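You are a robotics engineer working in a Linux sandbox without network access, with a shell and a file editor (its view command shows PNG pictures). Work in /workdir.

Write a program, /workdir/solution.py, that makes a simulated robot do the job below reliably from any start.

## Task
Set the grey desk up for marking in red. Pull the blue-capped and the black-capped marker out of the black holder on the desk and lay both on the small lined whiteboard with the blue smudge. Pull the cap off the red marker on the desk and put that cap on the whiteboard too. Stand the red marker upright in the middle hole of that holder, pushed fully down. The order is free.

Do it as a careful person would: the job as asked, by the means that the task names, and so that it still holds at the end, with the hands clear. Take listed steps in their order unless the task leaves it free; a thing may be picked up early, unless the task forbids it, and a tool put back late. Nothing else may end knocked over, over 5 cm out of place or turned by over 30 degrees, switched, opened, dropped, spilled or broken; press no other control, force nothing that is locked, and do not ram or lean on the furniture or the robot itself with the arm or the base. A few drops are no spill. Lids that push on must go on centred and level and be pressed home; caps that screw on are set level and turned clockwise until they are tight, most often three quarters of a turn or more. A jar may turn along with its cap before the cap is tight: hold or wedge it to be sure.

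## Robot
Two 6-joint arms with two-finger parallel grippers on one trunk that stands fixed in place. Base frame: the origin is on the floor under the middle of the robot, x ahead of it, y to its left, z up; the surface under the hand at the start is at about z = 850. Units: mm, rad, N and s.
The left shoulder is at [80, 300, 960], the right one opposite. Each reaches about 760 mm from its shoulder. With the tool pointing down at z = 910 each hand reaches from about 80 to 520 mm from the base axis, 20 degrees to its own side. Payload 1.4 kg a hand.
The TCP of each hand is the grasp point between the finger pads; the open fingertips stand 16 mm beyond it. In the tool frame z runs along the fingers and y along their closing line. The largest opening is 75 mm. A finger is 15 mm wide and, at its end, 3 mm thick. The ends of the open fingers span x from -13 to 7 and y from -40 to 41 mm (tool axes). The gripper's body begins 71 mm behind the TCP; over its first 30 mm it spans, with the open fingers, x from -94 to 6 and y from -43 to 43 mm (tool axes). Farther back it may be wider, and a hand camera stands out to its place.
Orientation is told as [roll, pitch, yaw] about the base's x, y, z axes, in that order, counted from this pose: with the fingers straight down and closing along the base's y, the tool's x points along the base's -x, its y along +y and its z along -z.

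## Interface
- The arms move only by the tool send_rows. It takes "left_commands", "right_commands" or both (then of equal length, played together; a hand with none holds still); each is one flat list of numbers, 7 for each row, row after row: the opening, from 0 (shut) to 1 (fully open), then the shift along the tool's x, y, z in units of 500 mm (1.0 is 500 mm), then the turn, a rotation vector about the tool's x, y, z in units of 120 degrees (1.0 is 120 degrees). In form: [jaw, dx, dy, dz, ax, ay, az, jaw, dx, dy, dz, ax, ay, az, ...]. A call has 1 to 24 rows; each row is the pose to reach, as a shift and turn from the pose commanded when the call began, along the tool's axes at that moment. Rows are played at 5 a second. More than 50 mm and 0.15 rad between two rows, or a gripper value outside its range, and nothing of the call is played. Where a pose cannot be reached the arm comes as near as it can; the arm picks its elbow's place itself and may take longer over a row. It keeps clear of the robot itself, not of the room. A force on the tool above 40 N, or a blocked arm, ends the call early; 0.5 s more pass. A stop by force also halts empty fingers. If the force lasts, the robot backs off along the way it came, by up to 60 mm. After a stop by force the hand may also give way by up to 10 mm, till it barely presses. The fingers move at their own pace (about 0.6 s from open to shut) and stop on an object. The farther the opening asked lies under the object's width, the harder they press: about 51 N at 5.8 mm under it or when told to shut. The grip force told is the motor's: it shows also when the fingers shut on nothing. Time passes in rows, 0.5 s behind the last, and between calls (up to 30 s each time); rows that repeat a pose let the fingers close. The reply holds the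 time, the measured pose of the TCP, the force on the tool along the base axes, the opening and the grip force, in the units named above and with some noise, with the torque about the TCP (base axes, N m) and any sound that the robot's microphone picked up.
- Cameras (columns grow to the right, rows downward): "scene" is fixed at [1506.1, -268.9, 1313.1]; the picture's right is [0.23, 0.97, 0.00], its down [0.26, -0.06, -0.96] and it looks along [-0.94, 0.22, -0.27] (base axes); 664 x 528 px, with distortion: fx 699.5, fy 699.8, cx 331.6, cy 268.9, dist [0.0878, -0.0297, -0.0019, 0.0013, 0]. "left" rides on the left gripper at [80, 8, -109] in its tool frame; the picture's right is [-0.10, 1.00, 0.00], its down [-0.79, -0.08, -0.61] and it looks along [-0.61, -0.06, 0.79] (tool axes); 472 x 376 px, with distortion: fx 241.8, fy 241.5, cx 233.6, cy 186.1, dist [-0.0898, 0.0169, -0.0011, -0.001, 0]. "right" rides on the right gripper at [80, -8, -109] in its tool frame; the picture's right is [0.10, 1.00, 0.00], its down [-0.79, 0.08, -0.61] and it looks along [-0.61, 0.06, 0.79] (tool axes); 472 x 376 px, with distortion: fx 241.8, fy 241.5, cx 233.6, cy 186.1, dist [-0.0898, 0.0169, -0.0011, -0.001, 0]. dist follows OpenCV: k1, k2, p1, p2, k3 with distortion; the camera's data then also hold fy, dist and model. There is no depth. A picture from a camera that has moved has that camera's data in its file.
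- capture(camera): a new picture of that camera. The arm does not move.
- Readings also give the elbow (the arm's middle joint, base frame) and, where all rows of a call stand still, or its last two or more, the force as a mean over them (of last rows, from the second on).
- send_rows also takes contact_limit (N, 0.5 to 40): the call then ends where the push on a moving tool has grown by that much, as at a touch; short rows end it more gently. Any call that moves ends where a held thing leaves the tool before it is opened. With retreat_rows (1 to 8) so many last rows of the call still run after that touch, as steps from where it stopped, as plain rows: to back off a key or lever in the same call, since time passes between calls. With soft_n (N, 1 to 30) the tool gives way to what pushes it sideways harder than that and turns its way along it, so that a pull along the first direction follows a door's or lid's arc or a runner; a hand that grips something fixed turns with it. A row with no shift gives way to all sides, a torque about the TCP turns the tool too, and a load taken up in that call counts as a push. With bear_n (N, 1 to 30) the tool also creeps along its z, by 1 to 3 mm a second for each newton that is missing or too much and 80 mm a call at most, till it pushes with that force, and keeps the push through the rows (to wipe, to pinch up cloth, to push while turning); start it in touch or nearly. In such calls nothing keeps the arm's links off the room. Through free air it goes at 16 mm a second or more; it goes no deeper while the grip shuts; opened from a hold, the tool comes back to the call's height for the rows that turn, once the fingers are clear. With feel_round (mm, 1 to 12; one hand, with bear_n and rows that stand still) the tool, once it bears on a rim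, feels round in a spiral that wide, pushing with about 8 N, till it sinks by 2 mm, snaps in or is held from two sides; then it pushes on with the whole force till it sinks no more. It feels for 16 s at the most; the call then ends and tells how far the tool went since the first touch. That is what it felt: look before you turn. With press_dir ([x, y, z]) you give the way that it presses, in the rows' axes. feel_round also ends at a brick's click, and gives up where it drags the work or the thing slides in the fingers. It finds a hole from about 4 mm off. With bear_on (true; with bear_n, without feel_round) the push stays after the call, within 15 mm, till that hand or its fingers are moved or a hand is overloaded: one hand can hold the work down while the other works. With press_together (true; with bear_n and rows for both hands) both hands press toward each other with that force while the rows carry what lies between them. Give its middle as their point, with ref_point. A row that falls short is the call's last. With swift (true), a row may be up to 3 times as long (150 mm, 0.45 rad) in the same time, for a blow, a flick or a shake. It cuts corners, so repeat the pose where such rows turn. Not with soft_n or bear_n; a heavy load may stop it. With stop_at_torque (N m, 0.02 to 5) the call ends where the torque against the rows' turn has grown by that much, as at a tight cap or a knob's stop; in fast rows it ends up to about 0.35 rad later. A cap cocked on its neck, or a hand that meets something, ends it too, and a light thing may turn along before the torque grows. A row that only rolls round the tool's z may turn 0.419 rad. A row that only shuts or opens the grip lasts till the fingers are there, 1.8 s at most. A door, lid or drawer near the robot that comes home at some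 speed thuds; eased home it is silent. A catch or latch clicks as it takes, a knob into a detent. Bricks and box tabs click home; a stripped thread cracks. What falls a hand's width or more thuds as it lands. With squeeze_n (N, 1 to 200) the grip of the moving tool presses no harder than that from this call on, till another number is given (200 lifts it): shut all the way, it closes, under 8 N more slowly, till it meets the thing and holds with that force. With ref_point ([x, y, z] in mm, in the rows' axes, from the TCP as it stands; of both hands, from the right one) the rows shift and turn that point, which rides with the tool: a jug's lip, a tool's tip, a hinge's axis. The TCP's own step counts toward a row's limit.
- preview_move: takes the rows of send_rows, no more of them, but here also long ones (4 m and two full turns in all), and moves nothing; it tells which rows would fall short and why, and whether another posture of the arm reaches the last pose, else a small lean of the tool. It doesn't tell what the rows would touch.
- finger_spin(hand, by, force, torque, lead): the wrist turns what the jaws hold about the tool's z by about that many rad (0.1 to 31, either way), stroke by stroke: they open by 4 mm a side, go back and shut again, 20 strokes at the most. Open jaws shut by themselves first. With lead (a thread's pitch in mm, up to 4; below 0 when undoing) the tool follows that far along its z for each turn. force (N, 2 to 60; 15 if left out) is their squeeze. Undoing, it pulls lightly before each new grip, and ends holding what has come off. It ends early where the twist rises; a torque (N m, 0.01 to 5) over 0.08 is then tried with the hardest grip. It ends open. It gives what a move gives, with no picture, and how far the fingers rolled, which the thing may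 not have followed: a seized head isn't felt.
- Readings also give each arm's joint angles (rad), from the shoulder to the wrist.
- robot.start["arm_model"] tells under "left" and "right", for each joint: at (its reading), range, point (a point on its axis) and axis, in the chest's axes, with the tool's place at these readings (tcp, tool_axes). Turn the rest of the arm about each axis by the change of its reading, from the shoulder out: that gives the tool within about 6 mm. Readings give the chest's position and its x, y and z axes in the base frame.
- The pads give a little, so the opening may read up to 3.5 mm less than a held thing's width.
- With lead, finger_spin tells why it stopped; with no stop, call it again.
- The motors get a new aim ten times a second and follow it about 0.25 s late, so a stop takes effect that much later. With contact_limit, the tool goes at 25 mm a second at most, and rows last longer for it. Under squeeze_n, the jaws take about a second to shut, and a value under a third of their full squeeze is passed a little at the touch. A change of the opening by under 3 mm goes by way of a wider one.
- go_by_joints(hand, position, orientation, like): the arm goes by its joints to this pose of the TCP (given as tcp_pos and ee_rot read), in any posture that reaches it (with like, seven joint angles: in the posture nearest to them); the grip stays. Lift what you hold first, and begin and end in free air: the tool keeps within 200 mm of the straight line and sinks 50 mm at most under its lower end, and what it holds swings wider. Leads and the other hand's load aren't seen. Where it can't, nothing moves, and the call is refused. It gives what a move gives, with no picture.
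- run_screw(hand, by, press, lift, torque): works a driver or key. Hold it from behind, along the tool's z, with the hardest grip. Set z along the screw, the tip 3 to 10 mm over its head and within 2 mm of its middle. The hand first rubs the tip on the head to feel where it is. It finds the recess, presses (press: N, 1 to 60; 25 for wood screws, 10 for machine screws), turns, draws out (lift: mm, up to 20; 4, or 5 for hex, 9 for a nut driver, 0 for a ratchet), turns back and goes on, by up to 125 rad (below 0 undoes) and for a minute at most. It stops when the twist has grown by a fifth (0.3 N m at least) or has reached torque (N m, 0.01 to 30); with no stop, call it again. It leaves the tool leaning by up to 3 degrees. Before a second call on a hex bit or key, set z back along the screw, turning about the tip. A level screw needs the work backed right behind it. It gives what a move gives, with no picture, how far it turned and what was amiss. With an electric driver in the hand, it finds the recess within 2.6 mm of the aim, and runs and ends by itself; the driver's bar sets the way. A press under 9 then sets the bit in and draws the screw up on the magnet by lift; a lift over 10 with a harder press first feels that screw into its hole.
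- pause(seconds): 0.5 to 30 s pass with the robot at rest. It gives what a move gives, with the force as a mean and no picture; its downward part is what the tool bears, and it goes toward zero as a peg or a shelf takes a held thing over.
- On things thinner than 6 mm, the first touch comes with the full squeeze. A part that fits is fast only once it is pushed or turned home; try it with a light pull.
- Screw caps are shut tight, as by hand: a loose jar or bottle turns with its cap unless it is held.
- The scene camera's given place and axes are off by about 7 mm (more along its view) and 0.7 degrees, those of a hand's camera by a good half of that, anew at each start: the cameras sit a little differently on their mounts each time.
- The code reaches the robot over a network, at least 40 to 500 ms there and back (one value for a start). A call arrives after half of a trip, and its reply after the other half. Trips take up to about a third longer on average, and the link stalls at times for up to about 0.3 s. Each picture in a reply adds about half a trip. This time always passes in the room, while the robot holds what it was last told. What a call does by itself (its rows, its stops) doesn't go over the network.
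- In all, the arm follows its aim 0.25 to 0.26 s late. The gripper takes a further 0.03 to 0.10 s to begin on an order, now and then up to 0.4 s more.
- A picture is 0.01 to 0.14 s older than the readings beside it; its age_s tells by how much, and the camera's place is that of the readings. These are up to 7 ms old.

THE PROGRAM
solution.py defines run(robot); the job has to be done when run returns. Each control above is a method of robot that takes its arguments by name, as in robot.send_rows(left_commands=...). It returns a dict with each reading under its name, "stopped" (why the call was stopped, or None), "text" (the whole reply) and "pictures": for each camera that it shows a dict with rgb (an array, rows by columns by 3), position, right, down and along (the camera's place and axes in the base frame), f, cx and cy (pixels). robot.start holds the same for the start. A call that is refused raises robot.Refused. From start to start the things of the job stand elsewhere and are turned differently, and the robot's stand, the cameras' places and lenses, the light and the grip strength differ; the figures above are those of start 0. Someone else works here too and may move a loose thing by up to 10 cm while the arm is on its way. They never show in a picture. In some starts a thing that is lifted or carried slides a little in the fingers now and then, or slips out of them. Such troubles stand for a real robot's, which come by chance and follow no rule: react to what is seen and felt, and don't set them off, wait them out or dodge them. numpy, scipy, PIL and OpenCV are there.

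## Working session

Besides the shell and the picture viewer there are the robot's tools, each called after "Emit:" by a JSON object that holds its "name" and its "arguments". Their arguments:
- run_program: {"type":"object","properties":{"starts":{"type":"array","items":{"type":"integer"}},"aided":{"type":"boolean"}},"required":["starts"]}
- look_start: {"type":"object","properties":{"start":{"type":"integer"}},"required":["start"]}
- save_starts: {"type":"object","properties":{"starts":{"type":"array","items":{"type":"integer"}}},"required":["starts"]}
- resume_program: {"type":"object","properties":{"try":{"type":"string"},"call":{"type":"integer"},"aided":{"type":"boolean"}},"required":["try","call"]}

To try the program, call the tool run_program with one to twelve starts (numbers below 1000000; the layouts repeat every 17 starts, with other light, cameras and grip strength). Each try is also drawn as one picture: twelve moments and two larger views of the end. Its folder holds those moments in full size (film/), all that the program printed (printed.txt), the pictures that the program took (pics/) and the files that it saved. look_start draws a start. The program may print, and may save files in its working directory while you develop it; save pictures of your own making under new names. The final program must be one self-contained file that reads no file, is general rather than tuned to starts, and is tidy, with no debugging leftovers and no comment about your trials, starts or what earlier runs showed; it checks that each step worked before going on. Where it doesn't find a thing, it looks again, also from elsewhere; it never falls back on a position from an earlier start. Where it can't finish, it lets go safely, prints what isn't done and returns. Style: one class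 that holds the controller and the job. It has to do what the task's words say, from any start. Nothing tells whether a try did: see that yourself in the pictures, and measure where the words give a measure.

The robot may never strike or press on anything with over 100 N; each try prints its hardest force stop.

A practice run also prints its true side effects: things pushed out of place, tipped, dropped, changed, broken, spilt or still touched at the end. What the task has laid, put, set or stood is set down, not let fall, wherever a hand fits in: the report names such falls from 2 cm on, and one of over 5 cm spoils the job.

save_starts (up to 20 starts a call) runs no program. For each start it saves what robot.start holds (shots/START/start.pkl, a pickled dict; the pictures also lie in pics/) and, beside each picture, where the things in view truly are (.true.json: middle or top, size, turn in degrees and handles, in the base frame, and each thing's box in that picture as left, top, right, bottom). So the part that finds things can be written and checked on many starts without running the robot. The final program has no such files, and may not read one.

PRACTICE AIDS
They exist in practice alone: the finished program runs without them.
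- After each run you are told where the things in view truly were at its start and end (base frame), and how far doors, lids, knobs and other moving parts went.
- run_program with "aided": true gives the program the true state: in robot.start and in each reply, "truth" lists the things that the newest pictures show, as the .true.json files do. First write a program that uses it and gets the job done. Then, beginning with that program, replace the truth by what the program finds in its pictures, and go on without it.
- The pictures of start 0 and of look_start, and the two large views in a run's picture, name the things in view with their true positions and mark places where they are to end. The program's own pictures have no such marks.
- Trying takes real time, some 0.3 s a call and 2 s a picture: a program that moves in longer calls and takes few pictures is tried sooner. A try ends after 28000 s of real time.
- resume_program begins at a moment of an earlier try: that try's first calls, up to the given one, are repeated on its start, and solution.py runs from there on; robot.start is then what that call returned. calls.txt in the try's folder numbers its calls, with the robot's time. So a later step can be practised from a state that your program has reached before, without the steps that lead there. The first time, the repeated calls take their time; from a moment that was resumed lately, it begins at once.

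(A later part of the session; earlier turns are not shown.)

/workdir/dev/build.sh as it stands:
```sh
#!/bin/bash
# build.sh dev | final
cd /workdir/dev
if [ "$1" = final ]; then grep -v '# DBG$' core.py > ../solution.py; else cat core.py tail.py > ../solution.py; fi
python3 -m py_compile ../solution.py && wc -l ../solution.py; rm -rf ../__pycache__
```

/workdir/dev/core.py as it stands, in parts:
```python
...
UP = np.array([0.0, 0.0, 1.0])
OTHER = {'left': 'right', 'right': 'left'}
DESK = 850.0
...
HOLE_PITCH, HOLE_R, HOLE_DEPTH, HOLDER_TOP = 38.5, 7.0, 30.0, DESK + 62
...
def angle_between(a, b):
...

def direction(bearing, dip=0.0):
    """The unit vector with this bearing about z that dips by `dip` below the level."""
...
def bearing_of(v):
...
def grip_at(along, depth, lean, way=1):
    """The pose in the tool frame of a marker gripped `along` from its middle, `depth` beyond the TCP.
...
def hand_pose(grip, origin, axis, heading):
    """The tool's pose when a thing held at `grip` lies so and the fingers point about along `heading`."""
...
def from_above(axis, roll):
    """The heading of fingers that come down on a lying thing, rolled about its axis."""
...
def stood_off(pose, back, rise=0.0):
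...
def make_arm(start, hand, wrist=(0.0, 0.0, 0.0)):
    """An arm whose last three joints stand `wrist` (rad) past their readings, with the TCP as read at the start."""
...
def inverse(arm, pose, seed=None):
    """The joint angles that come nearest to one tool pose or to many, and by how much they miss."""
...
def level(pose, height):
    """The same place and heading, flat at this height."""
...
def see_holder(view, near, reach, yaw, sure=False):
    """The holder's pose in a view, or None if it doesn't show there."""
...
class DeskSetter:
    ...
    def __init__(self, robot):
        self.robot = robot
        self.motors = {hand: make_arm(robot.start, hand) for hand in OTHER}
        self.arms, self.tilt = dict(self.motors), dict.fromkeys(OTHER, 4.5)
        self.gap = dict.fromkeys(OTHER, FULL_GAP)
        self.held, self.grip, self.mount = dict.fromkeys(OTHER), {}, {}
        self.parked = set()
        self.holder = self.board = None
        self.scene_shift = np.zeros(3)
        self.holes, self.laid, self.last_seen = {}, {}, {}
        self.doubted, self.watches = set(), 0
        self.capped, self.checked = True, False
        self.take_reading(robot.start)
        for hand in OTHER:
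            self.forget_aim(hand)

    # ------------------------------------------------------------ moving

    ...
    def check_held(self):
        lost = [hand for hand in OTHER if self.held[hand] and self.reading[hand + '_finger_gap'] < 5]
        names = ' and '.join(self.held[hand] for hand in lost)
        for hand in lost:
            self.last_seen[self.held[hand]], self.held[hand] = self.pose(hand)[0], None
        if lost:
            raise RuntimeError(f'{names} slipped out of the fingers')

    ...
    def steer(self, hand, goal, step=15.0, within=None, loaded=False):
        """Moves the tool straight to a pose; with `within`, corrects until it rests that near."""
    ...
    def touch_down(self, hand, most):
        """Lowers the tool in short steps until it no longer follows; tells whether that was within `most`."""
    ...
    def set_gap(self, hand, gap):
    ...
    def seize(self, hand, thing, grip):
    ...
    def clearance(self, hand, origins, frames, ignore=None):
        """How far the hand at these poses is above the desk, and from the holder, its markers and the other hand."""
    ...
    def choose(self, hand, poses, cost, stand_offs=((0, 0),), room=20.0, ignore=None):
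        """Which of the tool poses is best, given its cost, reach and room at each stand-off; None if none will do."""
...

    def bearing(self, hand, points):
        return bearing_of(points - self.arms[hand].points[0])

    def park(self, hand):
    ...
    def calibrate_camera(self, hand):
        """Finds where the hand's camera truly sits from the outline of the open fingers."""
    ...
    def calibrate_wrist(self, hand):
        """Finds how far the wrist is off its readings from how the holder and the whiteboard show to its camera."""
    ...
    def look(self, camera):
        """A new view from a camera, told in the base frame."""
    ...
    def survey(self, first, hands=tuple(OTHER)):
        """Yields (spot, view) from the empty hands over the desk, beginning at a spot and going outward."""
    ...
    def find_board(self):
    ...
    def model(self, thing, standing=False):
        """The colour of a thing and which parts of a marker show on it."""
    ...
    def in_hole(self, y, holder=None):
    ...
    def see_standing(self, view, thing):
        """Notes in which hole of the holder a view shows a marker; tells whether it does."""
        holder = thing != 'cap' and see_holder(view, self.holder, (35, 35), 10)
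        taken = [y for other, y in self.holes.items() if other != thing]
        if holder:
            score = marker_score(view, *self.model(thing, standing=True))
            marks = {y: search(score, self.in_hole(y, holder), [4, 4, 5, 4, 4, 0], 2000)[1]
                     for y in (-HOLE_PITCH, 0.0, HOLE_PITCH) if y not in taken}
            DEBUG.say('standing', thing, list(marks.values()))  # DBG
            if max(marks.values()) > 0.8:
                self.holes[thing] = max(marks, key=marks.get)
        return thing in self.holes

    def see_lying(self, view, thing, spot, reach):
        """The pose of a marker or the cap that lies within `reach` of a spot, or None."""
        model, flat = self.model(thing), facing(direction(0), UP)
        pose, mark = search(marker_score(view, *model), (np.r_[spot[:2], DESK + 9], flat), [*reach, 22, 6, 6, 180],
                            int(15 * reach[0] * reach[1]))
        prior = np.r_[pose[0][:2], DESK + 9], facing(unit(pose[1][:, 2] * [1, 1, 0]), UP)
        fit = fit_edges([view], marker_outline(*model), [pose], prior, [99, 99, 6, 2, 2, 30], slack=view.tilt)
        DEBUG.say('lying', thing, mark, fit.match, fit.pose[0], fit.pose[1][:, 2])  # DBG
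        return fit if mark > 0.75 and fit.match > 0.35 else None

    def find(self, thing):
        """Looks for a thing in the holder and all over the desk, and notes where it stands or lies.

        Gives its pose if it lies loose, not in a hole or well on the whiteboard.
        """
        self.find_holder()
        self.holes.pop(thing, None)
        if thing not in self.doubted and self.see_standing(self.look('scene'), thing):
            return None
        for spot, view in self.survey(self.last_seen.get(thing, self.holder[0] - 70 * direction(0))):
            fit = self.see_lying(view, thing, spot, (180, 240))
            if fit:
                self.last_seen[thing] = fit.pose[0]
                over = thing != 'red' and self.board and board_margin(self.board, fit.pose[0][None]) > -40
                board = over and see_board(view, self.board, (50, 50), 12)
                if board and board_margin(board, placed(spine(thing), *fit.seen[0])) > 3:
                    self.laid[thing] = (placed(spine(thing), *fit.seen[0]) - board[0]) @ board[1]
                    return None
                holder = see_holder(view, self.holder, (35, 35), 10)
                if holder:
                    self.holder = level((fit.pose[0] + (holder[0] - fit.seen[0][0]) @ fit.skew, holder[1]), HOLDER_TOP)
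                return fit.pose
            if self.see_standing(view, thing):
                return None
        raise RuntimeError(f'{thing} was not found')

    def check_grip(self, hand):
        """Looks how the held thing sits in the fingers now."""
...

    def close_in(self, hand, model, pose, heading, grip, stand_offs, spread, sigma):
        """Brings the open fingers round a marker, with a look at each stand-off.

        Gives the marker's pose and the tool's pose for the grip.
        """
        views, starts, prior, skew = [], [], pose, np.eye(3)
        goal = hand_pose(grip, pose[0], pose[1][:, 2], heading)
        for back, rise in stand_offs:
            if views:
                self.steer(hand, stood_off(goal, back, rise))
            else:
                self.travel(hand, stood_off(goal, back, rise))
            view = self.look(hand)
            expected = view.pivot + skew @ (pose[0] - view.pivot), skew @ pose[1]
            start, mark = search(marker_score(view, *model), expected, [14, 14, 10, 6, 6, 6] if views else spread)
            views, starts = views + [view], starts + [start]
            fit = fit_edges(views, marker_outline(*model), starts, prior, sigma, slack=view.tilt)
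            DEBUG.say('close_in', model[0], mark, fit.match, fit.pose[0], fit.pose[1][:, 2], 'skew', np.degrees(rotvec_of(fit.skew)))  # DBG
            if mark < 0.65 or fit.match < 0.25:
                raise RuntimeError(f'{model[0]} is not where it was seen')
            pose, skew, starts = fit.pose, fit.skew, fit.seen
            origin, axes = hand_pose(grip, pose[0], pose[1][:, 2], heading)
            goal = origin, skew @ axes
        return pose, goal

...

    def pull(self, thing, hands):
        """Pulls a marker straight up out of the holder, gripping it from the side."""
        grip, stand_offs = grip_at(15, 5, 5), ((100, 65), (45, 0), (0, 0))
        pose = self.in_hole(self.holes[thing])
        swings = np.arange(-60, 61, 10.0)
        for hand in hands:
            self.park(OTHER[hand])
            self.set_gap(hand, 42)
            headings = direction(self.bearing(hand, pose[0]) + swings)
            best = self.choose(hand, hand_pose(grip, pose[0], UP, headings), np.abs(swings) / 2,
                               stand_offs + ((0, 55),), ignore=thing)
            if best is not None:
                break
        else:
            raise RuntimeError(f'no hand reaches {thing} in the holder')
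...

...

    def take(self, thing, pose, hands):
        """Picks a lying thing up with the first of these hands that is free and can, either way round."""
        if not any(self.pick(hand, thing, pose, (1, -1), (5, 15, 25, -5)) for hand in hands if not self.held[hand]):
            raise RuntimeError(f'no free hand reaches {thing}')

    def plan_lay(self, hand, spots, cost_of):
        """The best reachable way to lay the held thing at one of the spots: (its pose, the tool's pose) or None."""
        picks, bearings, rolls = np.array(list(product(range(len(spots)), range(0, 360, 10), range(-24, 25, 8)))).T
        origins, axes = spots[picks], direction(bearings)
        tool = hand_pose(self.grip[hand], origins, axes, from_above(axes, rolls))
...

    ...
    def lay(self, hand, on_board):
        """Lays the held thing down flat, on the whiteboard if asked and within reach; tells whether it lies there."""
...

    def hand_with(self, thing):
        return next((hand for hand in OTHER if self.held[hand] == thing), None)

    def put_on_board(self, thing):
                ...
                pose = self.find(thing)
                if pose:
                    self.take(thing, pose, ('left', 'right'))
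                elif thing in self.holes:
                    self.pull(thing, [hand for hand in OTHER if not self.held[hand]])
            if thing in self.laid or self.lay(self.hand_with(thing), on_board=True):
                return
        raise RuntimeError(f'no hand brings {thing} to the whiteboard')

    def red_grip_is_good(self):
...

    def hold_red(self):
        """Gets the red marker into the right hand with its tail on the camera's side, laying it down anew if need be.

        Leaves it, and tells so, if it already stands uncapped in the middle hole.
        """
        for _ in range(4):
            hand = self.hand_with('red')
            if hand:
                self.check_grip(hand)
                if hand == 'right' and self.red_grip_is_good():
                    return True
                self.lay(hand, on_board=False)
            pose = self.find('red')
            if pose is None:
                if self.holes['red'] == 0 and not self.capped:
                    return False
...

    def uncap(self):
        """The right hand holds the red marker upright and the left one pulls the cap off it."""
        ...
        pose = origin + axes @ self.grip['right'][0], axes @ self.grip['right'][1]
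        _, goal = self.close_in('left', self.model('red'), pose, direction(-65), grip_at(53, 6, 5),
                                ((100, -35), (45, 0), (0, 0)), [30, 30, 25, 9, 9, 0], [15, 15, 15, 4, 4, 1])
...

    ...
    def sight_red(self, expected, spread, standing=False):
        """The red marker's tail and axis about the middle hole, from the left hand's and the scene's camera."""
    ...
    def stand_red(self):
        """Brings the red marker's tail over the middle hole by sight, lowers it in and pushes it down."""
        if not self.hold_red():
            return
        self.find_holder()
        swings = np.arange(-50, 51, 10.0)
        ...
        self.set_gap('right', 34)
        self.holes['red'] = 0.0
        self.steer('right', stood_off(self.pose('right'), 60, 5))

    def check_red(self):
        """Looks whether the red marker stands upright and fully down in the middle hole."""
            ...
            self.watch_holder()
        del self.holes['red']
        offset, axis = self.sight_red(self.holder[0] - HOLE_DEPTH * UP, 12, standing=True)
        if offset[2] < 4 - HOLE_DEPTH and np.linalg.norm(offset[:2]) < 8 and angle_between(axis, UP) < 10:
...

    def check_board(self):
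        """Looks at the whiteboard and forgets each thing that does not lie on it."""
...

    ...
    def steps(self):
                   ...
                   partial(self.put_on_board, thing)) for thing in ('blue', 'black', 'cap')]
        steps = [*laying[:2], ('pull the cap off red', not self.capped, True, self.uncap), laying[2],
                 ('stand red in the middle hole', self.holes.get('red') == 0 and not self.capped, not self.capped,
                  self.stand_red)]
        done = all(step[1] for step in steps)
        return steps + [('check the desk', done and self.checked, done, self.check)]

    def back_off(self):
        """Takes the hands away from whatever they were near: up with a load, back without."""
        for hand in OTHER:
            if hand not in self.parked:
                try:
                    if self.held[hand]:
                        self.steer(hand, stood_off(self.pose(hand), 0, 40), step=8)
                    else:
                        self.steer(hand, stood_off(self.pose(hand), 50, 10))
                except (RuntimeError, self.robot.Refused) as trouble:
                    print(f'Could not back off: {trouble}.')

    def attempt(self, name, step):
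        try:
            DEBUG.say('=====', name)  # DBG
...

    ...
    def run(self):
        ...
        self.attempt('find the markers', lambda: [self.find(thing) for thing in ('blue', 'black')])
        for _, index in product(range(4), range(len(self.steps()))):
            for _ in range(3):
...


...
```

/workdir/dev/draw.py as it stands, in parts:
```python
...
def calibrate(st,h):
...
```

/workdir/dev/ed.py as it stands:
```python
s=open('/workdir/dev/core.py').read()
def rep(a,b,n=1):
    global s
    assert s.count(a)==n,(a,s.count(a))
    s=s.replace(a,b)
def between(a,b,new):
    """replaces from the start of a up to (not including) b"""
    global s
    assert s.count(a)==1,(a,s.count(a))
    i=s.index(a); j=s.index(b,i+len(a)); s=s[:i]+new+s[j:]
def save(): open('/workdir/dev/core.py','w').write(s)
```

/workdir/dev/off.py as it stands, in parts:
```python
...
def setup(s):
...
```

```bash
cd /workdir/dev; python3 - <<'E'
from ed import *
rep("return fit if mark > 0.75 and fit.match > 0.35 else None","return fit if mark * fit.match > 0.38 else None")
rep("if mark < 0.65 or fit.match < 0.25:","if mark * fit.match < 0.33:")
rep('''            if max(marks.values()) > 0.8:
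                self.holes[thing] = max(marks, key=marks.get)
        return thing in self.holes
''','''            if max(marks.values()) > 0.8:
                self.holes[thing] = max(marks, key=marks.get)
                return True
        return False
''')
rep('''        self.holes.pop(thing, None)
        if thing not in self.doubted and self.see_standing(self.look('scene'), thing):
            return None
        for spot, view in self.survey(self.last_seen.get(thing, self.holder[0] - 70 * direction(0))):
            fit = self.see_lying(view, thing, spot, (180, 240))
            if fit:
                self.last_seen[thing] = fit.pose[0]
''','''        doubted, self.doubted = self.doubted == thing, None
        if not doubted and self.see_standing(self.look('scene'), thing):
            return None
        for spot, view in self.survey(self.last_seen.get(thing, np.r_[self.holder[0][:2] - [70, 0], DESK])):
            fit = self.see_lying(view, thing, spot, (180, 240))
            if fit:
                self.holes.pop(thing, None)
                self.last_seen[thing] = fit.pose[0]
''')
rep('''                holder = see_holder(view, self.holder, (35, 35), 10)
                if holder:
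                    self.holder = level((fit.pose[0] + (holder[0] - fit.seen[0][0]) @ fit.skew, holder[1]), HOLDER_TOP)
                return fit.pose
''','''                return fit.pose
''')
rep("self.doubted, self.watches = set(), 0","self.doubted, self.watches = None, 0")
rep("self.capped, self.checked = True, False","self.capped, self.seated, self.checked = True, False, False")
rep("self.last_seen[self.held[hand]], self.held[hand] = self.pose(hand)[0], None","self.last_seen[self.held[hand]], self.held[hand] = np.r_[self.pose(hand)[0][:2], DESK], None")
rep('''    def bearing(self, hand, points):''','''    def choose_grip(self, hand, pose, options, stand_offs, room, ignore=None):
        """The best (grip, heading) for a thing at this pose from options (grip, heading, cost), or None."""
        poses = [hand_pose(grip, pose[0], pose[1][:, 2], heading) for grip, heading, _ in options]
        best = self.choose(hand, tuple(map(np.array, zip(*poses))), [cost for *_, cost in options], stand_offs, room, ignore)
        return None if best is None else options[best][:2]

    def bearing(self, hand, points):''')
between('''    def pull(self, thing, hands):''','''    def take(self''','''    def pull(self, hand, thing):
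        """Pulls a marker straight up out of the holder by its barrel; tells whether it is in reach."""
        self.park(OTHER[hand])
        self.set_gap(hand, 42)
        pose, stand_offs = self.in_hole(self.holes[thing]), ((100, 45), (45, 0), (0, 0))
        options = [(grip_at(along, 9, lean), direction(self.bearing(hand, pose[0]) + swing), abs(swing) / 2 + 2 * along)
                   for along, lean in ((0, 18), (4, 12), (8, 7)) for swing in range(-60, 61, 10)]
        plan = self.choose_grip(hand, pose, options, stand_offs + ((0, 55), (55, 55)), 20, ignore=thing)
        if plan is None:
            return False
        self.doubted, self.last_seen[thing] = thing, pose[0]
        _, goal = self.close_in(hand, self.model(thing, standing=True), pose, *plan, stand_offs,
                                [25, 25, 15, 5, 5, 0], [20, 20, 6, 1.5, 1.5, 1])
        self.steer(hand, goal, within=2)
        self.seize(hand, thing, plan[0])
        self.doubted = None
        del self.holes[thing]
        self.steer(hand, stood_off(self.pose(hand), 0, HOLE_DEPTH + 25), step=8)
        self.steer(hand, stood_off(self.pose(hand), 55))
        return True

    def pick(self, hand, thing, pose, ways, leans):
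        """Picks a lying thing up from above, with the fingertips down on the surface; tells whether it is in reach."""
        self.park(OTHER[hand])
        self.set_gap(hand, 30)
        options = [(grip_at(0 if thing == 'cap' else 3, 10, lean, way), from_above(pose[1][:, 2], np.array(roll)),
                    roll ** 2 / 15 + abs(lean - leans[0]) + 10 * (way < 0))
                   for way, lean, roll in product(ways, leans, range(-36, 37, 4))]
        plan = self.choose_grip(hand, pose, options, ((0, 0), (40, 0)), 18)
        if plan is None:
            return False
        seen, goal = self.close_in(hand, self.model(thing), pose, *plan, ((45, 0), (12, 0)),
                                   [25, 25, 15, 6, 6, 15], [30, 30, 6, 2, 2, 30])
        self.last_seen[thing] = seen[0]
        self.steer(hand, stood_off(goal, 7), within=2)
        self.set_gap(hand, 21)
        self.touch_down(hand, 20)
        self.seize(hand, thing, plan[0])
        self.steer(hand, stood_off(self.pose(hand), 35))
        return True

''')
between('''    def take(self''','''    def plan_lay''','''    def take(self, thing, pose, hands):
        """Takes a thing that lies at a pose, or else stands in the holder, with the first free hand that can."""
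        for hand in hands:
            if not self.held[hand] and (self.pick(hand, thing, pose, (1, -1), (8, 16, 25, 0)) if pose else
                                        self.pull(hand, thing)):
                return
        raise RuntimeError(f'no free hand reaches {thing}')

''')
rep("def close_in(self, hand, model, pose, heading, grip, stand_offs","def close_in(self, hand, model, pose, grip, heading, stand_offs")
rep("pose, direction(-65), grip_at(53, 6, 5),","pose, grip_at(53, 6, 5), direction(-65),")
rep('''                if pose:
                    self.take(thing, pose, ('left', 'right'))
                elif thing in self.holes:
                    self.pull(thing, [hand for hand in OTHER if not self.held[hand]])
            if thing in self.laid or self.lay(self.hand_with(thing), on_board=True):
                return
''','''                if thing in self.laid:
                    return
                self.take(thing, pose, ('left', 'right'))
            if self.lay(self.hand_with(thing), on_board=True):
                return
''')
between('''    def hold_red(self):''','''    def uncap''','''    def hold_red(self):
        """Gets the red marker into the right hand with its tail on the camera's side, laying it down anew if need be."""
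        for _ in range(4):
            hand = self.hand_with('red')
            if hand:
                self.check_grip(hand)
                if hand == 'right' and self.red_grip_is_good():
                    return
                self.lay(hand, on_board=False)
            pose = self.find('red')
            if not (pose and self.pick('right', 'red', pose, [1], (15, 21, 9))):
                self.take('red', pose, ('right', 'left'))
        raise RuntimeError('the red marker does not sit well in the right hand')

''')
rep('''        if not self.hold_red():
            return
''','''        if not self.hand_with('red') and self.find('red') is None and self.check_red():
            return
        self.hold_red()
''')
rep('''        self.holes['red'] = 0.0
        self.steer('right', stood_off(self.pose('right'), 60, 5))
''','''        self.holes['red'], self.seated = 0.0, True
        self.steer('right', stood_off(self.pose('right'), 60, 5))
''')
between('''        del self.holes['red']
''','''    def check_board''','''        self.seated = False
        offset, axis = self.sight_red(self.holder[0] - HOLE_DEPTH * UP + self.holes['red'] * self.holder[1][:, 1], 12,
                                      standing=True)
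        self.seated = offset[2] < 4 - HOLE_DEPTH and np.linalg.norm(offset[:2]) < 8 and angle_between(axis, UP) < 10
        return self.seated

''')
between('''        steps = [*laying[:2]''','''        done = all''','''        cleared = 'blue' not in self.holes and 'black' not in self.holes
        steps = [*laying[:2], ('pull the cap off red', not self.capped, cleared, self.uncap), laying[2],
                 ('stand red in the middle hole', self.seated, not self.capped, self.stand_red)]
''')
between('''    def back_off(self):''','''    def attempt''','''    def back_off(self):
        """Takes each hand that is near something away from it: up with a load, back without."""
        for hand in OTHER:
            pose = self.pose(hand)
            if min(self.clearance(hand, *pose)) < 35:
                moves = [(0, 45), (20, 45), (0, 25)] if self.held[hand] else [(50, 10), (50, 35), (30, 0), (0, 40)]
                goals = [stood_off(pose, *move) for move in moves]
                best = self.choose(hand, tuple(map(np.array, zip(*goals))), range(len(goals)), room=0)
                try:
                    self.steer(hand, goals[best or 0], step=10)
                except (RuntimeError, self.robot.Refused) as trouble:
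                    print(f'Could not back off: {trouble}.')

''')
between('''        for hand in OTHER:
            self.calibrate(hand)''','''        for _, index in''','''        for hand in OTHER:
            self.calibrate_camera(hand)
        self.attempt('get to know the desk', self.prepare)
''')
rep('''    def hand_with(self, thing):''','''    def prepare(self):
        self.find_board()
        for thing in ('blue', 'black'):
            self.find(thing)
        for hand in ('right', 'left'):
            self.calibrate_wrist(hand)

    def hand_with(self, thing):''')
save()
E
cat > p11.py <<'E'
"""which hand and grip pulls, per layout"""
from off import *
class Stop(Exception): pass
for s in range(17):
  out=[]
  for w in ((0,0,0),(-5,0,0),(5,0,0)):
    D,tr=setup(s); D.holes={'blue':38.5,'black':-38.5}
    for h in OTHER: D.arms[h]=make_arm(D.robot.start,h,np.radians(w))
    D.park=lambda h:None; D.set_gap=lambda h,g:D.gap.__setitem__(h,g)
    def ci(hand,model,pose,grip,heading,*a):
        q=inverse(D.arms[hand],hand_pose(grip,pose[0],UP,heading))[0]
        out.append('%s l%d s%d e%.2f w%.2f'%(hand[0],round(np.degrees(np.arcsin(-grip[1][2,2]))),round(bearing_of(heading)-D.bearing(hand,pose[0])),q[2],q[3])); raise Stop
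    D.close_in=ci
    for th in ('blue','black'):
        try: D.take(th,None,('left','right'))
        except Stop: pass
        except RuntimeError: out.append('NONE')
        del D.holes[th]
  print(s,D.holder[0][:2],' | '.join(out))
print(D.motors['left'].low,D.motors['left'].high)
E
python3 p11.py
```

```text
0 [600.  -81.5] l l18 s0 e1.54 w-0.32 | l l18 s0 e1.23 w-0.18 | l l18 s0 e1.42 w-0.19 | l l18 s0 e1.09 w-0.04 | l l18 s0 e1.63 w-0.43 | l l18 s0 e1.34 w-0.31
1 [ 600.  -131.5] l l18 s0 e1.35 w-0.24 | l l18 s0 e0.93 w-0.05 | l l18 s0 e1.23 w-0.10 | l l12 s0 e0.93 w-0.11 | l l18 s0 e1.46 w-0.36 | l l18 s0 e1.08 w-0.19
2 [550.  -81.5] l l18 s0 e1.77 w-0.41 | l l18 s0 e1.50 w-0.30 | l l18 s0 e1.68 w-0.30 | l l18 s0 e1.40 w-0.18 | l l18 s0 e1.85 w-0.51 | l l18 s0 e1.59 w-0.41
3 [550.  -81.5] l l18 s0 e1.77 w-0.41 | l l18 s0 e1.50 w-0.30 | l l18 s0 e1.68 w-0.30 | l l18 s0 e1.40 w-0.18 | l l18 s0 e1.85 w-0.51 | l l18 s0 e1.59 w-0.41
4 [600.  -81.5] l l18 s0 e1.54 w-0.32 | l l18 s0 e1.23 w-0.18 | l l18 s0 e1.43 w-0.19 | l l18 s0 e1.09 w-0.04 | l l18 s0 e1.63 w-0.43 | l l18 s0 e1.34 w-0.31
5 [550.  -81.5] l l18 s0 e1.77 w-0.41 | l l18 s0 e1.50 w-0.30 | l l18 s0 e1.68 w-0.30 | l l18 s0 e1.40 w-0.18 | l l18 s0 e1.85 w-0.51 | l l18 s0 e1.59 w-0.41
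6 [550.  -81.5] l l18 s0 e1.77 w-0.41 | l l18 s0 e1.50 w-0.30 | l l18 s0 e1.68 w-0.30 | l l18 s0 e1.40 w-0.18 | l l18 s0 e1.85 w-0.51 | l l18 s0 e1.59 w-0.41
7 [550.  -81.5] l l18 s0 e1.77 w-0.41 | l l18 s0 e1.50 w-0.30 | l l18 s0 e1.68 w-0.30 | l l18 s0 e1.40 w-0.18 | l l18 s0 e1.85 w-0.51 | l l18 s0 e1.59 w-0.41
8 [ 600.  -131.5] l l18 s0 e1.35 w-0.24 | l l18 s0 e0.94 w-0.05 | l l18 s0 e1.23 w-0.10 | l l12 s0 e0.94 w-0.12 | l l18 s0 e1.45 w-0.36 | l l18 s0 e1.08 w-0.19
9 [550.  -81.5] l l18 s0 e1.77 w-0.41 | l l18 s0 e1.50 w-0.30 | l l18 s0 e1.68 w-0.30 | l l18 s0 e1.40 w-0.18 | l l18 s0 e1.85 w-0.51 | l l18 s0 e1.59 w-0.41
10 [ 600.  -131.5] l l18 s0 e1.35 w-0.24 | l l18 s0 e0.93 w-0.05 | l l18 s0 e1.23 w-0.10 | l l12 s0 e0.93 w-0.11 | l l18 s0 e1.45 w-0.36 | l l18 s0 e1.08 w-0.19
11 [600.  -81.5] l l18 s0 e1.54 w-0.32 | l l18 s0 e1.23 w-0.18 | l l18 s0 e1.43 w-0.19 | l l18 s0 e1.09 w-0.04 | l l18 s0 e1.63 w-0.43 | l l18 s0 e1.34 w-0.31
12 [600.  -81.5] l l18 s0 e1.54 w-0.32 | l l18 s0 e1.23 w-0.18 | l l18 s0 e1.43 w-0.19 | l l18 s0 e1.09 w-0.04 | l l18 s0 e1.63 w-0.43 | l l18 s0 e1.34 w-0.31
13 [550.  -31.5] l l18 s0 e1.91 w-0.46 | l l18 s0 e1.69 w-0.38 | l l18 s0 e1.83 w-0.35 | l l18 s0 e1.59 w-0.26 | l l18 s0 e1.99 w-0.56 | l l18 s0 e1.77 w-0.48
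14 [650.  -81.5] l l18 s0 e1.24 w-0.19 | l l18 s0 e0.83 w-0.00 | l l18 s0 e1.09 w-0.04 | l l12 s0 e0.81 w-0.06 | l l18 s0 e1.36 w-0.32 | l l18 s0 e1.01 w-0.16
15 [550.  -81.5] l l18 s0 e1.77 w-0.41 | l l18 s0 e1.50 w-0.30 | l l18 s0 e1.68 w-0.30 | l l18 s0 e1.40 w-0.18 | l l18 s0 e1.85 w-0.51 | l l18 s0 e1.59 w-0.41
16 [600.  -31.5] l l18 s0 e1.69 w-0.38 | l l18 s0 e1.44 w-0.28 | l l18 s0 e1.58 w-0.26 | l l18 s0 e1.32 w-0.15 | l l18 s0 e1.78 w-0.48 | l l18 s0 e1.54 w-0.39
[-2.58 -1.54  0.03 -1.54  0.03 -2.06] [3.02 2.06 3.05 1.54 3.11 2.06]
```

```bash
cd /workdir/dev; ./build.sh dev; python3 -m pyflakes ../solution.py 2>/dev/null | head
```

```text
1372 ../solution.py
```

Emit:
{"name": "run_program", "arguments": {"starts": [98,99,100,102,104,105], "aided": true}}

```text
start 98: the program ran to its end; ended at 544 s after 320 calls; force stops 0; side effects: desk marker black was dropped, not set down; black marker was let fall 5 cm into its place; picture: runs/013_start98/film.png
truly, at the start (base frame, mm): blue marker middle [550.0, 7.0, 948.0], turned -90.0 degrees; lap whiteboard middle [456.0, 301.0, 852.0], turned -172.0 degrees; black marker middle [550.0, -70.0, 948.0], turned -50.0 degrees; red marker middle [469.0, -84.0, 856.0], turned 0.0 degrees; lap whiteboard top [456.0, 301.0, 855.0], turned -172.0 degrees; desk marker holder second hole top [550.0, -31.0, 882.0], turned -90.0 degrees; marker cap middle [550.0, -70.0, 1004.0], turned -50.0 degrees; board eraser middle [660.0, 115.0, 865.0], turned -6.0 degrees; desk marker holder middle [550.0, -20.0, 881.0], turned -90.0 degrees; marker cap middle [550.0, 7.0, 1004.0], turned -90.0 degrees; pendant reset key middle [702.0, -484.0, 897.0], slid to -0.0 (shut 0.0, open 2.0); board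 cleaner spray middle [670.0, 555.0, 962.0], turned 60.0 degrees; teach pendant middle [749.0, -463.0, 881.0], turned -89.0 degrees
truly, at the end (base frame, mm): blue marker middle [396.0, 303.0, 861.0], turned -30.0 degrees; lap whiteboard middle [456.0, 301.0, 852.0], turned -172.0 degrees; black marker middle [522.0, 306.0, 861.0], turned -82.0 degrees; red marker middle [553.0, -29.0, 948.0], turned -104.0 degrees; lap whiteboard top [456.0, 301.0, 855.0], turned -172.0 degrees; desk marker holder second hole top [551.0, -31.0, 882.0], turned -90.0 degrees; marker cap middle [424.0, 352.0, 862.0], turned -30.0 degrees; marker cap middle [390.0, 358.0, 862.0], turned -47.0 degrees; marker cap middle [578.0, 312.0, 862.0], turned -82.0 degrees; board eraser middle [660.0, 115.0, 865.0], turned -6.0 degrees; board cleaner spray trigger middle [655.0, 528.0, 1030.0], turned to -0.0 degrees (shut 0.0, open 20.0); desk marker holder middle [551.0, -19.0, 881.0], turned -90.0 degrees; pendant reset key middle [702.0, -484.0, 897.0], slid to -0.0 (shut 0.0, open 2.0); board cleaner spray middle [670.0, 555.0, 962.0], turned 60.0 degrees; teach pendant middle [749.0, -463.0, 881.0], turned -89.0 degrees; used paper cup middle [775.0, 560.0, 906.0], turned -90.0 degrees
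truly, parts that move: pendant reset key slides from 0 (shut) to 2 (open) mm: -0 at the start, -0 to -0 on the way, -0 at the end; board cleaner spray trigger turns from 0 (shut) to 20 (open) degrees: -0 at the start, -0 to -0 on the way, -0 at the end; pendant teach switch turns from 0 (shut) to 70 (open) degrees: 0 at the start, 0 to 0 on the way, 0 at the end; laptop space bar slides from 0 (shut) to 2 (open) mm: -0 at the start, -0 to -0 on the way, -0 at the end
Could not lay black on the whiteboard: there is no room to lay black down.
Could not lay black on the whiteboard: there is no room to lay black down.
Could not lay black on the whiteboard: there is no room to lay black down.
Could not put black down: there is no room to lay black down.
   !! [140] heard: pop
Could not lay black on the whiteboard: no free hand reaches black.
Could not lay black on the whiteboard: no free hand reaches black.
Could not lay black on the whiteboard: no free hand reaches black.
Could not lay black on the whiteboard: no free hand reaches black.
Could not lay black on the whiteboard: no free hand reaches black.
Could not lay black on the whiteboard: no free hand reaches black.
Could not lay black on the whiteboard: no free hand reaches black.
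Could not lay black on the whiteboard: no free hand reaches black.
Could not lay black on the whiteboard: no free hand reaches black.
Not done: lay black on the whiteboard; check the desk.
calls 321 pictures 133 real s 1181 cpu 194

start 99: the program ran to its end; ended at 640 s after 360 calls; force stops 0; side effects: none; picture: runs/013_start99/film.png
truly, at the start (base frame, mm): blue marker middle [650.0, -43.0, 948.0], turned -90.0 degrees; lap whiteboard middle [543.0, 171.0, 852.0], turned -87.0 degrees; black marker middle [650.0, -120.0, 948.0], turned -50.0 degrees; red marker middle [569.0, -134.0, 856.0], turned 0.0 degrees; lap whiteboard top [543.0, 171.0, 855.0], turned -87.0 degrees; desk marker holder second hole top [650.0, -81.0, 882.0], turned -90.0 degrees; marker cap middle [569.0, -78.0, 857.0], turned 0.0 degrees; marker cap middle [650.0, -120.0, 1004.0], turned -50.0 degrees; desk marker holder middle [650.0, -70.0, 881.0], turned -90.0 degrees; marker cap middle [650.0, -43.0, 1004.0], turned -90.0 degrees; board eraser middle [760.0, 65.0, 865.0], turned -6.0 degrees; board cleaner spray middle [770.0, 505.0, 962.0], turned 60.0 degrees
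truly, at the end (base frame, mm): blue marker middle [507.0, 181.0, 861.0], turned 0.0 degrees; lap whiteboard middle [543.0, 171.0, 852.0], turned -87.0 degrees; black marker middle [576.0, 164.0, 861.0], turned 169.0 degrees; red marker middle [651.0, -83.0, 948.0], turned -93.0 degrees; lap whiteboard top [543.0, 171.0, 855.0], turned -87.0 degrees; desk marker holder second hole top [651.0, -82.0, 882.0], turned -89.0 degrees; marker cap middle [507.0, 237.0, 862.0], turned 0.0 degrees; marker cap middle [538.0, 218.0, 862.0], turned -179.0 degrees; marker cap middle [587.0, 219.0, 862.0], turned 169.0 degrees; desk marker holder middle [651.0, -70.0, 881.0], turned -89.0 degrees; board cleaner spray trigger middle [755.0, 478.0, 1030.0], turned to -0.0 degrees (shut 0.0, open 20.0); board cleaner spray middle [770.0, 505.0, 962.0], turned 60.0 degrees; board eraser middle [760.0, 65.0, 865.0], turned -6.0 degrees; pendant reset key middle [802.0, -534.0, 897.0], slid to -0.0 (shut 0.0, open 2.0)
truly, parts that move: pendant reset key slides from 0 (shut) to 2 (open) mm: -0 at the start, -0 to -0 on the way, -0 at the end; laptop space bar slides from 0 (shut) to 2 (open) mm: -0 at the start, -0 to -0 on the way, -0 at the end; board cleaner spray trigger turns from 0 (shut) to 20 (open) degrees: -0 at the start, -0 to -0 on the way, -0 at the end
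   !! [63] stopped in row 2 (left hand): the arm was blocked; the commanded pose is now the measured one
Could not lay black on the whiteboard: a move ended early (stopped in row 2 (left hand): the arm was blocked; the commanded pose is now the measured one).
   !! [64] stopped in row 6 (left hand): the arm was blocked; the commanded pose is now the measured one
Could not back off: a move ended early (stopped in row 6 (left hand): the arm was blocked; the commanded pose is now the measured one).
   !! [80] left hand out of reach, approached as far as the arm can: row 1 (row 1: the arm is stretched; short by 3.0 mm and 0.017 rad)
Could not lay black on the whiteboard: a move ended early (out of reach).
Could not lay black on the whiteboard: black is not where it was seen.
Could not lay black on the whiteboard: the left hand cannot reach there.
Could not lay black on the whiteboard: black is not where it was seen.
   !! [148] stopped in row 4 (left hand): the arm was blocked; the commanded pose is now the measured one
Could not lay black on the whiteboard: a move ended early (stopped in row 4 (left hand): the arm was blocked; the commanded pose is now the measured one).
Could not pull the cap off red: red is not where it was seen.
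Could not pull the cap off red: red is not where it was seen.
Could not pull the cap off red: red is not where it was seen.
Could not pull the cap off red: red is not where it was seen.
Could not pull the cap off red: red is not where it was seen.
   !! [285] heard: pop
   !! [307] left hand out of reach, approached as far as the arm can: row 14 (row 14: the arm can't take that pose from this posture; short by 5.0 mm and 0.017 ra
Could not stand red in the middle hole: a move ended early (out of reach).
   !! [310] stopped in row 15 (left hand): the arm was blocked; the commanded pose is now the measured one
Could not stand red in the middle hole: a move ended early (stopped in row 15 (left hand): the arm was blocked; the commanded pose is now the measured one).
Could not stand red in the middle hole: the left hand does not see the holder.
   !! [320] stopped in row 13 (left hand): the arm was blocked; the commanded pose is now the measured one
Could not stand red in the middle hole: a move ended early (stopped in row 13 (left hand): the arm was blocked; the commanded pose is now the measured one).
The desk is set up.
calls 361 pictures 134 real s 1299 cpu 65

start 100: the program ran to its end; ended at 228 s after 169 calls; force stops 0; side effects: none; picture: runs/013_start100/film.png
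truly, at the start (base frame, mm): blue marker middle [550.0, -43.0, 948.0], turned -90.0 degrees; lap whiteboard middle [397.0, 108.0, 852.0], turned 90.0 degrees; black marker middle [550.0, -120.0, 948.0], turned -50.0 degrees; red marker middle [469.0, -134.0, 856.0], turned 0.0 degrees; lap whiteboard top [397.0, 108.0, 855.0], turned 90.0 degrees; desk marker holder second hole top [550.0, -81.0, 882.0], turned -90.0 degrees; marker cap middle [469.0, -78.0, 857.0], turned 0.0 degrees; marker cap middle [550.0, -120.0, 1004.0], turned -50.0 degrees; desk marker holder middle [550.0, -70.0, 881.0], turned -90.0 degrees; marker cap middle [550.0, -43.0, 1004.0], turned -90.0 degrees; board cleaner spray middle [670.0, 505.0, 962.0], turned 60.0 degrees; board eraser middle [660.0, 65.0, 865.0], turned -6.0 degrees; pendant reset key middle [702.0, -534.0, 897.0], slid to -0.0 (shut 0.0, open 2.0); teach pendant middle [749.0, -513.0, 881.0], turned -89.0 degrees; used paper cup middle [775.0, 510.0, 906.0], turned -90.0 degrees
truly, at the end (base frame, mm): blue marker middle [403.0, 103.0, 861.0], turned -39.0 degrees; lap whiteboard middle [396.0, 109.0, 852.0], turned 90.0 degrees; black marker middle [391.0, 149.0, 861.0], turned -37.0 degrees; red marker middle [552.0, -79.0, 948.0], turned -110.0 degrees; lap whiteboard top [396.0, 109.0, 855.0], turned 90.0 degrees; desk marker holder second hole top [551.0, -81.0, 882.0], turned -90.0 degrees; marker cap middle [427.0, 193.0, 862.0], turned -37.0 degrees; marker cap middle [439.0, 147.0, 862.0], turned -39.0 degrees; marker cap middle [440.0, 66.0, 862.0], turned -49.0 degrees; desk marker holder middle [551.0, -69.0, 881.0], turned -90.0 degrees; board eraser middle [660.0, 65.0, 865.0], turned -6.0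 degrees; pendant reset key middle [702.0, -534.0, 897.0], slid to -0.0 (shut 0.0, open 2.0); teach pendant middle [749.0, -513.0, 881.0], turned -89.0 degrees
truly, parts that move: pendant reset key slides from 0 (shut) to 2 (open) mm: -0 at the start, -0 to -0 on the way, -0 at the end; board cleaner spray trigger turns from 0 (shut) to 20 (open) degrees: -0 at the start, -0 to -0 on the way, -0 at the end; laptop space bar slides from 0 (shut) to 2 (open) mm: -0 at the start, -0 to -0 on the way, -0 at the end
   !! [111] heard: pop
The desk is set up.
calls 170 pictures 62 real s 527 cpu 41

start 102: the program ran to its end; ended at 379 s after 219 calls; force stops 0; side effects: none; picture: runs/013_start102/film.png
truly, at the start (base frame, mm): blue marker middle [600.0, -43.0, 948.0], turned -90.0 degrees; lap whiteboard middle [463.0, 185.0, 852.0], turned -92.0 degrees; black marker middle [600.0, -120.0, 948.0], turned -50.0 degrees; red marker middle [519.0, -134.0, 856.0], turned 0.0 degrees; lap whiteboard top [463.0, 185.0, 855.0], turned -92.0 degrees; desk marker holder second hole top [600.0, -81.0, 882.0], turned -90.0 degrees; marker cap middle [519.0, -78.0, 857.0], turned 0.0 degrees; marker cap middle [600.0, -120.0, 1004.0], turned -50.0 degrees; desk marker holder middle [600.0, -70.0, 881.0], turned -90.0 degrees; marker cap middle [600.0, -43.0, 1004.0], turned -90.0 degrees; board eraser middle [710.0, 65.0, 865.0], turned -6.0 degrees; board cleaner spray middle [720.0, 505.0, 962.0], turned 60.0 degrees
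truly, at the end (base frame, mm): blue marker middle [473.0, 195.0, 861.0], turned 160.0 degrees; lap whiteboard middle [464.0, 185.0, 852.0], turned -92.0 degrees; black marker middle [433.0, 218.0, 861.0], turned 168.0 degrees; red marker middle [602.0, -79.0, 948.0], turned -104.0 degrees; lap whiteboard top [464.0, 185.0, 855.0], turned -92.0 degrees; desk marker holder second hole top [601.0, -80.0, 882.0], turned -90.0 degrees; marker cap middle [419.0, 163.0, 862.0], turned 168.0 degrees; marker cap middle [519.0, 171.0, 862.0], turned 159.0 degrees; marker cap middle [454.0, 142.0, 862.0], turned 160.0 degrees; desk marker holder middle [601.0, -69.0, 881.0], turned -90.0 degrees; board cleaner spray middle [720.0, 505.0, 962.0], turned 60.0 degrees; board eraser middle [710.0, 65.0, 865.0], turned -6.0 degrees; pendant reset key middle [752.0, -534.0, 897.0], slid to -0.0 (shut 0.0, open 2.0); teach pendant middle [799.0, -513.0, 881.0], turned -89.0 degrees; used paper cup middle [825.0, 510.0, 906.0], turned -90.0 degrees
truly, parts that move: pendant reset key slides from 0 (shut) to 2 (open) mm: -0 at the start, -0 to -0 on the way, -0 at the end; laptop space bar slides from 0 (shut) to 2 (open) mm: -0 at the start, -0 to -0 on the way, -0 at the end; board cleaner spray trigger turns from 0 (shut) to 20 (open) degrees: -0 at the start, -0 to -0 on the way, -0 at the end
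   !! [111] stopped in row 3 (left hand): the arm was blocked; the commanded pose is now the measured one
Could not pull the cap off red: a move ended early (stopped in row 3 (left hand): the arm was blocked; the commanded pose is now the measured one).
   !! [131] stopped in row 3 (left hand): the arm was blocked; the commanded pose is now the measured one
Could not pull the cap off red: a move ended early (stopped in row 3 (left hand): the arm was blocked; the commanded pose is now the measured one).
   !! [149] stopped in row 3 (left hand): the arm was blocked; the commanded pose is now the measured one
Could not pull the cap off red: a move ended early (stopped in row 3 (left hand): the arm was blocked; the commanded pose is now the measured one).
   !! [168] heard: pop
The desk is set up.
calls 220 pictures 79 real s 769 cpu 37

start 104: the program ran to its end; ended at 230 s after 155 calls; force stops 0; side effects: none; picture: runs/013_start104/film.png
truly, at the start (base frame, mm): blue marker middle [550.0, -43.0, 948.0], turned -90.0 degrees; lap whiteboard middle [442.0, 252.0, 852.0], turned 2.0 degrees; black marker middle [550.0, -120.0, 948.0], turned -50.0 degrees; red marker middle [469.0, -134.0, 856.0], turned 0.0 degrees; lap whiteboard top [442.0, 252.0, 855.0], turned 2.0 degrees; desk marker holder second hole top [550.0, -81.0, 882.0], turned -90.0 degrees; marker cap middle [469.0, -78.0, 857.0], turned 0.0 degrees; marker cap middle [550.0, -120.0, 1004.0], turned -50.0 degrees; desk marker holder middle [550.0, -70.0, 881.0], turned -90.0 degrees; marker cap middle [550.0, -43.0, 1004.0], turned -90.0 degrees; board cleaner spray middle [670.0, 505.0, 962.0], turned 60.0 degrees; board eraser middle [660.0, 65.0, 865.0], turned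 -6.0 degrees; pendant reset key middle [702.0, -534.0, 897.0], slid to -0.0 (shut 0.0, open 2.0); teach pendant middle [749.0, -513.0, 881.0], turned -89.0 degrees; used paper cup middle [775.0, 510.0, 906.0], turned -90.0 degrees
truly, at the end (base frame, mm): blue marker middle [439.0, 245.0, 861.0], turned -31.0 degrees; lap whiteboard middle [441.0, 252.0, 852.0], turned 2.0 degrees; black marker middle [381.0, 243.0, 861.0], turned -28.0 degrees; red marker middle [552.0, -80.0, 948.0], turned -127.0 degrees; lap whiteboard top [441.0, 252.0, 855.0], turned 2.0 degrees; desk marker holder second hole top [550.0, -81.0, 882.0], turned -90.0 degrees; marker cap middle [468.0, 293.0, 862.0], turned -31.0 degrees; marker cap middle [409.0, 291.0, 862.0], turned -28.0 degrees; marker cap middle [490.0, 220.0, 862.0], turned 149.0 degrees; desk marker holder middle [550.0, -70.0, 881.0], turned -90.0 degrees; board cleaner spray trigger middle [655.0, 478.0, 1030.0], turned to -0.0 degrees (shut 0.0, open 20.0); board cleaner spray middle [670.0, 505.0, 962.0], turned 60.0 degrees; board eraser middle [660.0, 65.0, 865.0], turned -6.0 degrees; pendant reset key middle [702.0, -534.0, 897.0], slid to -0.0 (shut 0.0, open 2.0); used paper cup middle [775.0, 510.0, 906.0], turned -90.0 degrees; teach pendant middle [749.0, -513.0, 881.0], turned -89.0 degrees
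truly, parts that move: pendant reset key slides from 0 (shut) to 2 (open) mm: -0 at the start, -0 to -0 on the way, -0 at the end; board cleaner spray trigger turns from 0 (shut) to 20 (open) degrees: -0 at the start, -0 to -0 on the way, -0 at the end; laptop space bar slides from 0 (shut) to 2 (open) mm: -0 at the start, -0 to -0 on the way, -0 at the end
   !! [106] heard: pop
The desk is set up.
calls 156 pictures 60 real s 511 cpu 30

start 105: the program ran to its end; ended at 205 s after 162 calls; force stops 0; side effects: none; picture: runs/013_start105/film.png
truly, at the start (base frame, mm): blue marker middle [550.0, -43.0, 948.0], turned -90.0 degrees; lap whiteboard middle [431.0, 202.0, 852.0], turned -73.0 degrees; black marker middle [550.0, -120.0, 948.0], turned -50.0 degrees; red marker middle [469.0, -134.0, 856.0], turned 0.0 degrees; lap whiteboard top [431.0, 202.0, 855.0], turned -73.0 degrees; desk marker holder second hole top [550.0, -81.0, 882.0], turned -90.0 degrees; marker cap middle [469.0, -78.0, 857.0], turned 0.0 degrees; marker cap middle [550.0, -120.0, 1004.0], turned -50.0 degrees; desk marker holder middle [550.0, -70.0, 881.0], turned -90.0 degrees; marker cap middle [550.0, -43.0, 1004.0], turned -90.0 degrees; board cleaner spray middle [670.0, 505.0, 962.0], turned 60.0 degrees; board eraser middle [660.0, 65.0, 865.0], turned -6.0 degrees; pendant reset key middle [702.0, -534.0, 897.0], slid to -0.0 (shut 0.0, open 2.0); teach pendant middle [749.0, -513.0, 881.0], turned -89.0 degrees; used paper cup middle [775.0, 510.0, 906.0], turned -90.0 degrees
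truly, at the end (base frame, mm): blue marker middle [435.0, 193.0, 861.0], turned -19.0 degrees; lap whiteboard middle [430.0, 202.0, 852.0], turned -73.0 degrees; black marker middle [407.0, 233.0, 861.0], turned -17.0 degrees; red marker middle [552.0, -79.0, 948.0], turned -104.0 degrees; lap whiteboard top [430.0, 202.0, 855.0], turned -73.0 degrees; desk marker holder second hole top [551.0, -81.0, 882.0], turned -90.0 degrees; marker cap middle [426.0, 286.0, 862.0], turned -17.0 degrees; marker cap middle [454.0, 246.0, 862.0], turned -19.0 degrees; marker cap middle [484.0, 173.0, 862.0], turned 150.0 degrees; desk marker holder middle [551.0, -70.0, 881.0], turned -90.0 degrees; board cleaner spray trigger middle [655.0, 478.0, 1030.0], turned to -0.0 degrees (shut 0.0, open 20.0); board cleaner spray middle [670.0, 505.0, 962.0], turned 60.0 degrees; board eraser middle [660.0, 65.0, 865.0], turned -6.0 degrees; pendant reset key middle [702.0, -534.0, 897.0], slid to -0.0 (shut 0.0, open 2.0); teach pendant middle [749.0, -513.0, 881.0], turned -89.0 degrees; used paper cup middle [775.0, 510.0, 906.0], turned -90.0 degrees
truly, parts that move: pendant reset key slides from 0 (shut) to 2 (open) mm: -0 at the start, -0 to -0 on the way, -0 at the end; board cleaner spray trigger turns from 0 (shut) to 20 (open) degrees: -0 at the start, -0 to -0 on the way, -0 at the end; laptop space bar slides from 0 (shut) to 2 (open) mm: -0 at the start, -0 to -0 on the way, -0 at the end
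   !! [110] heard: pop
The desk is set up.
calls 163 pictures 60 real s 470 cpu 32
```

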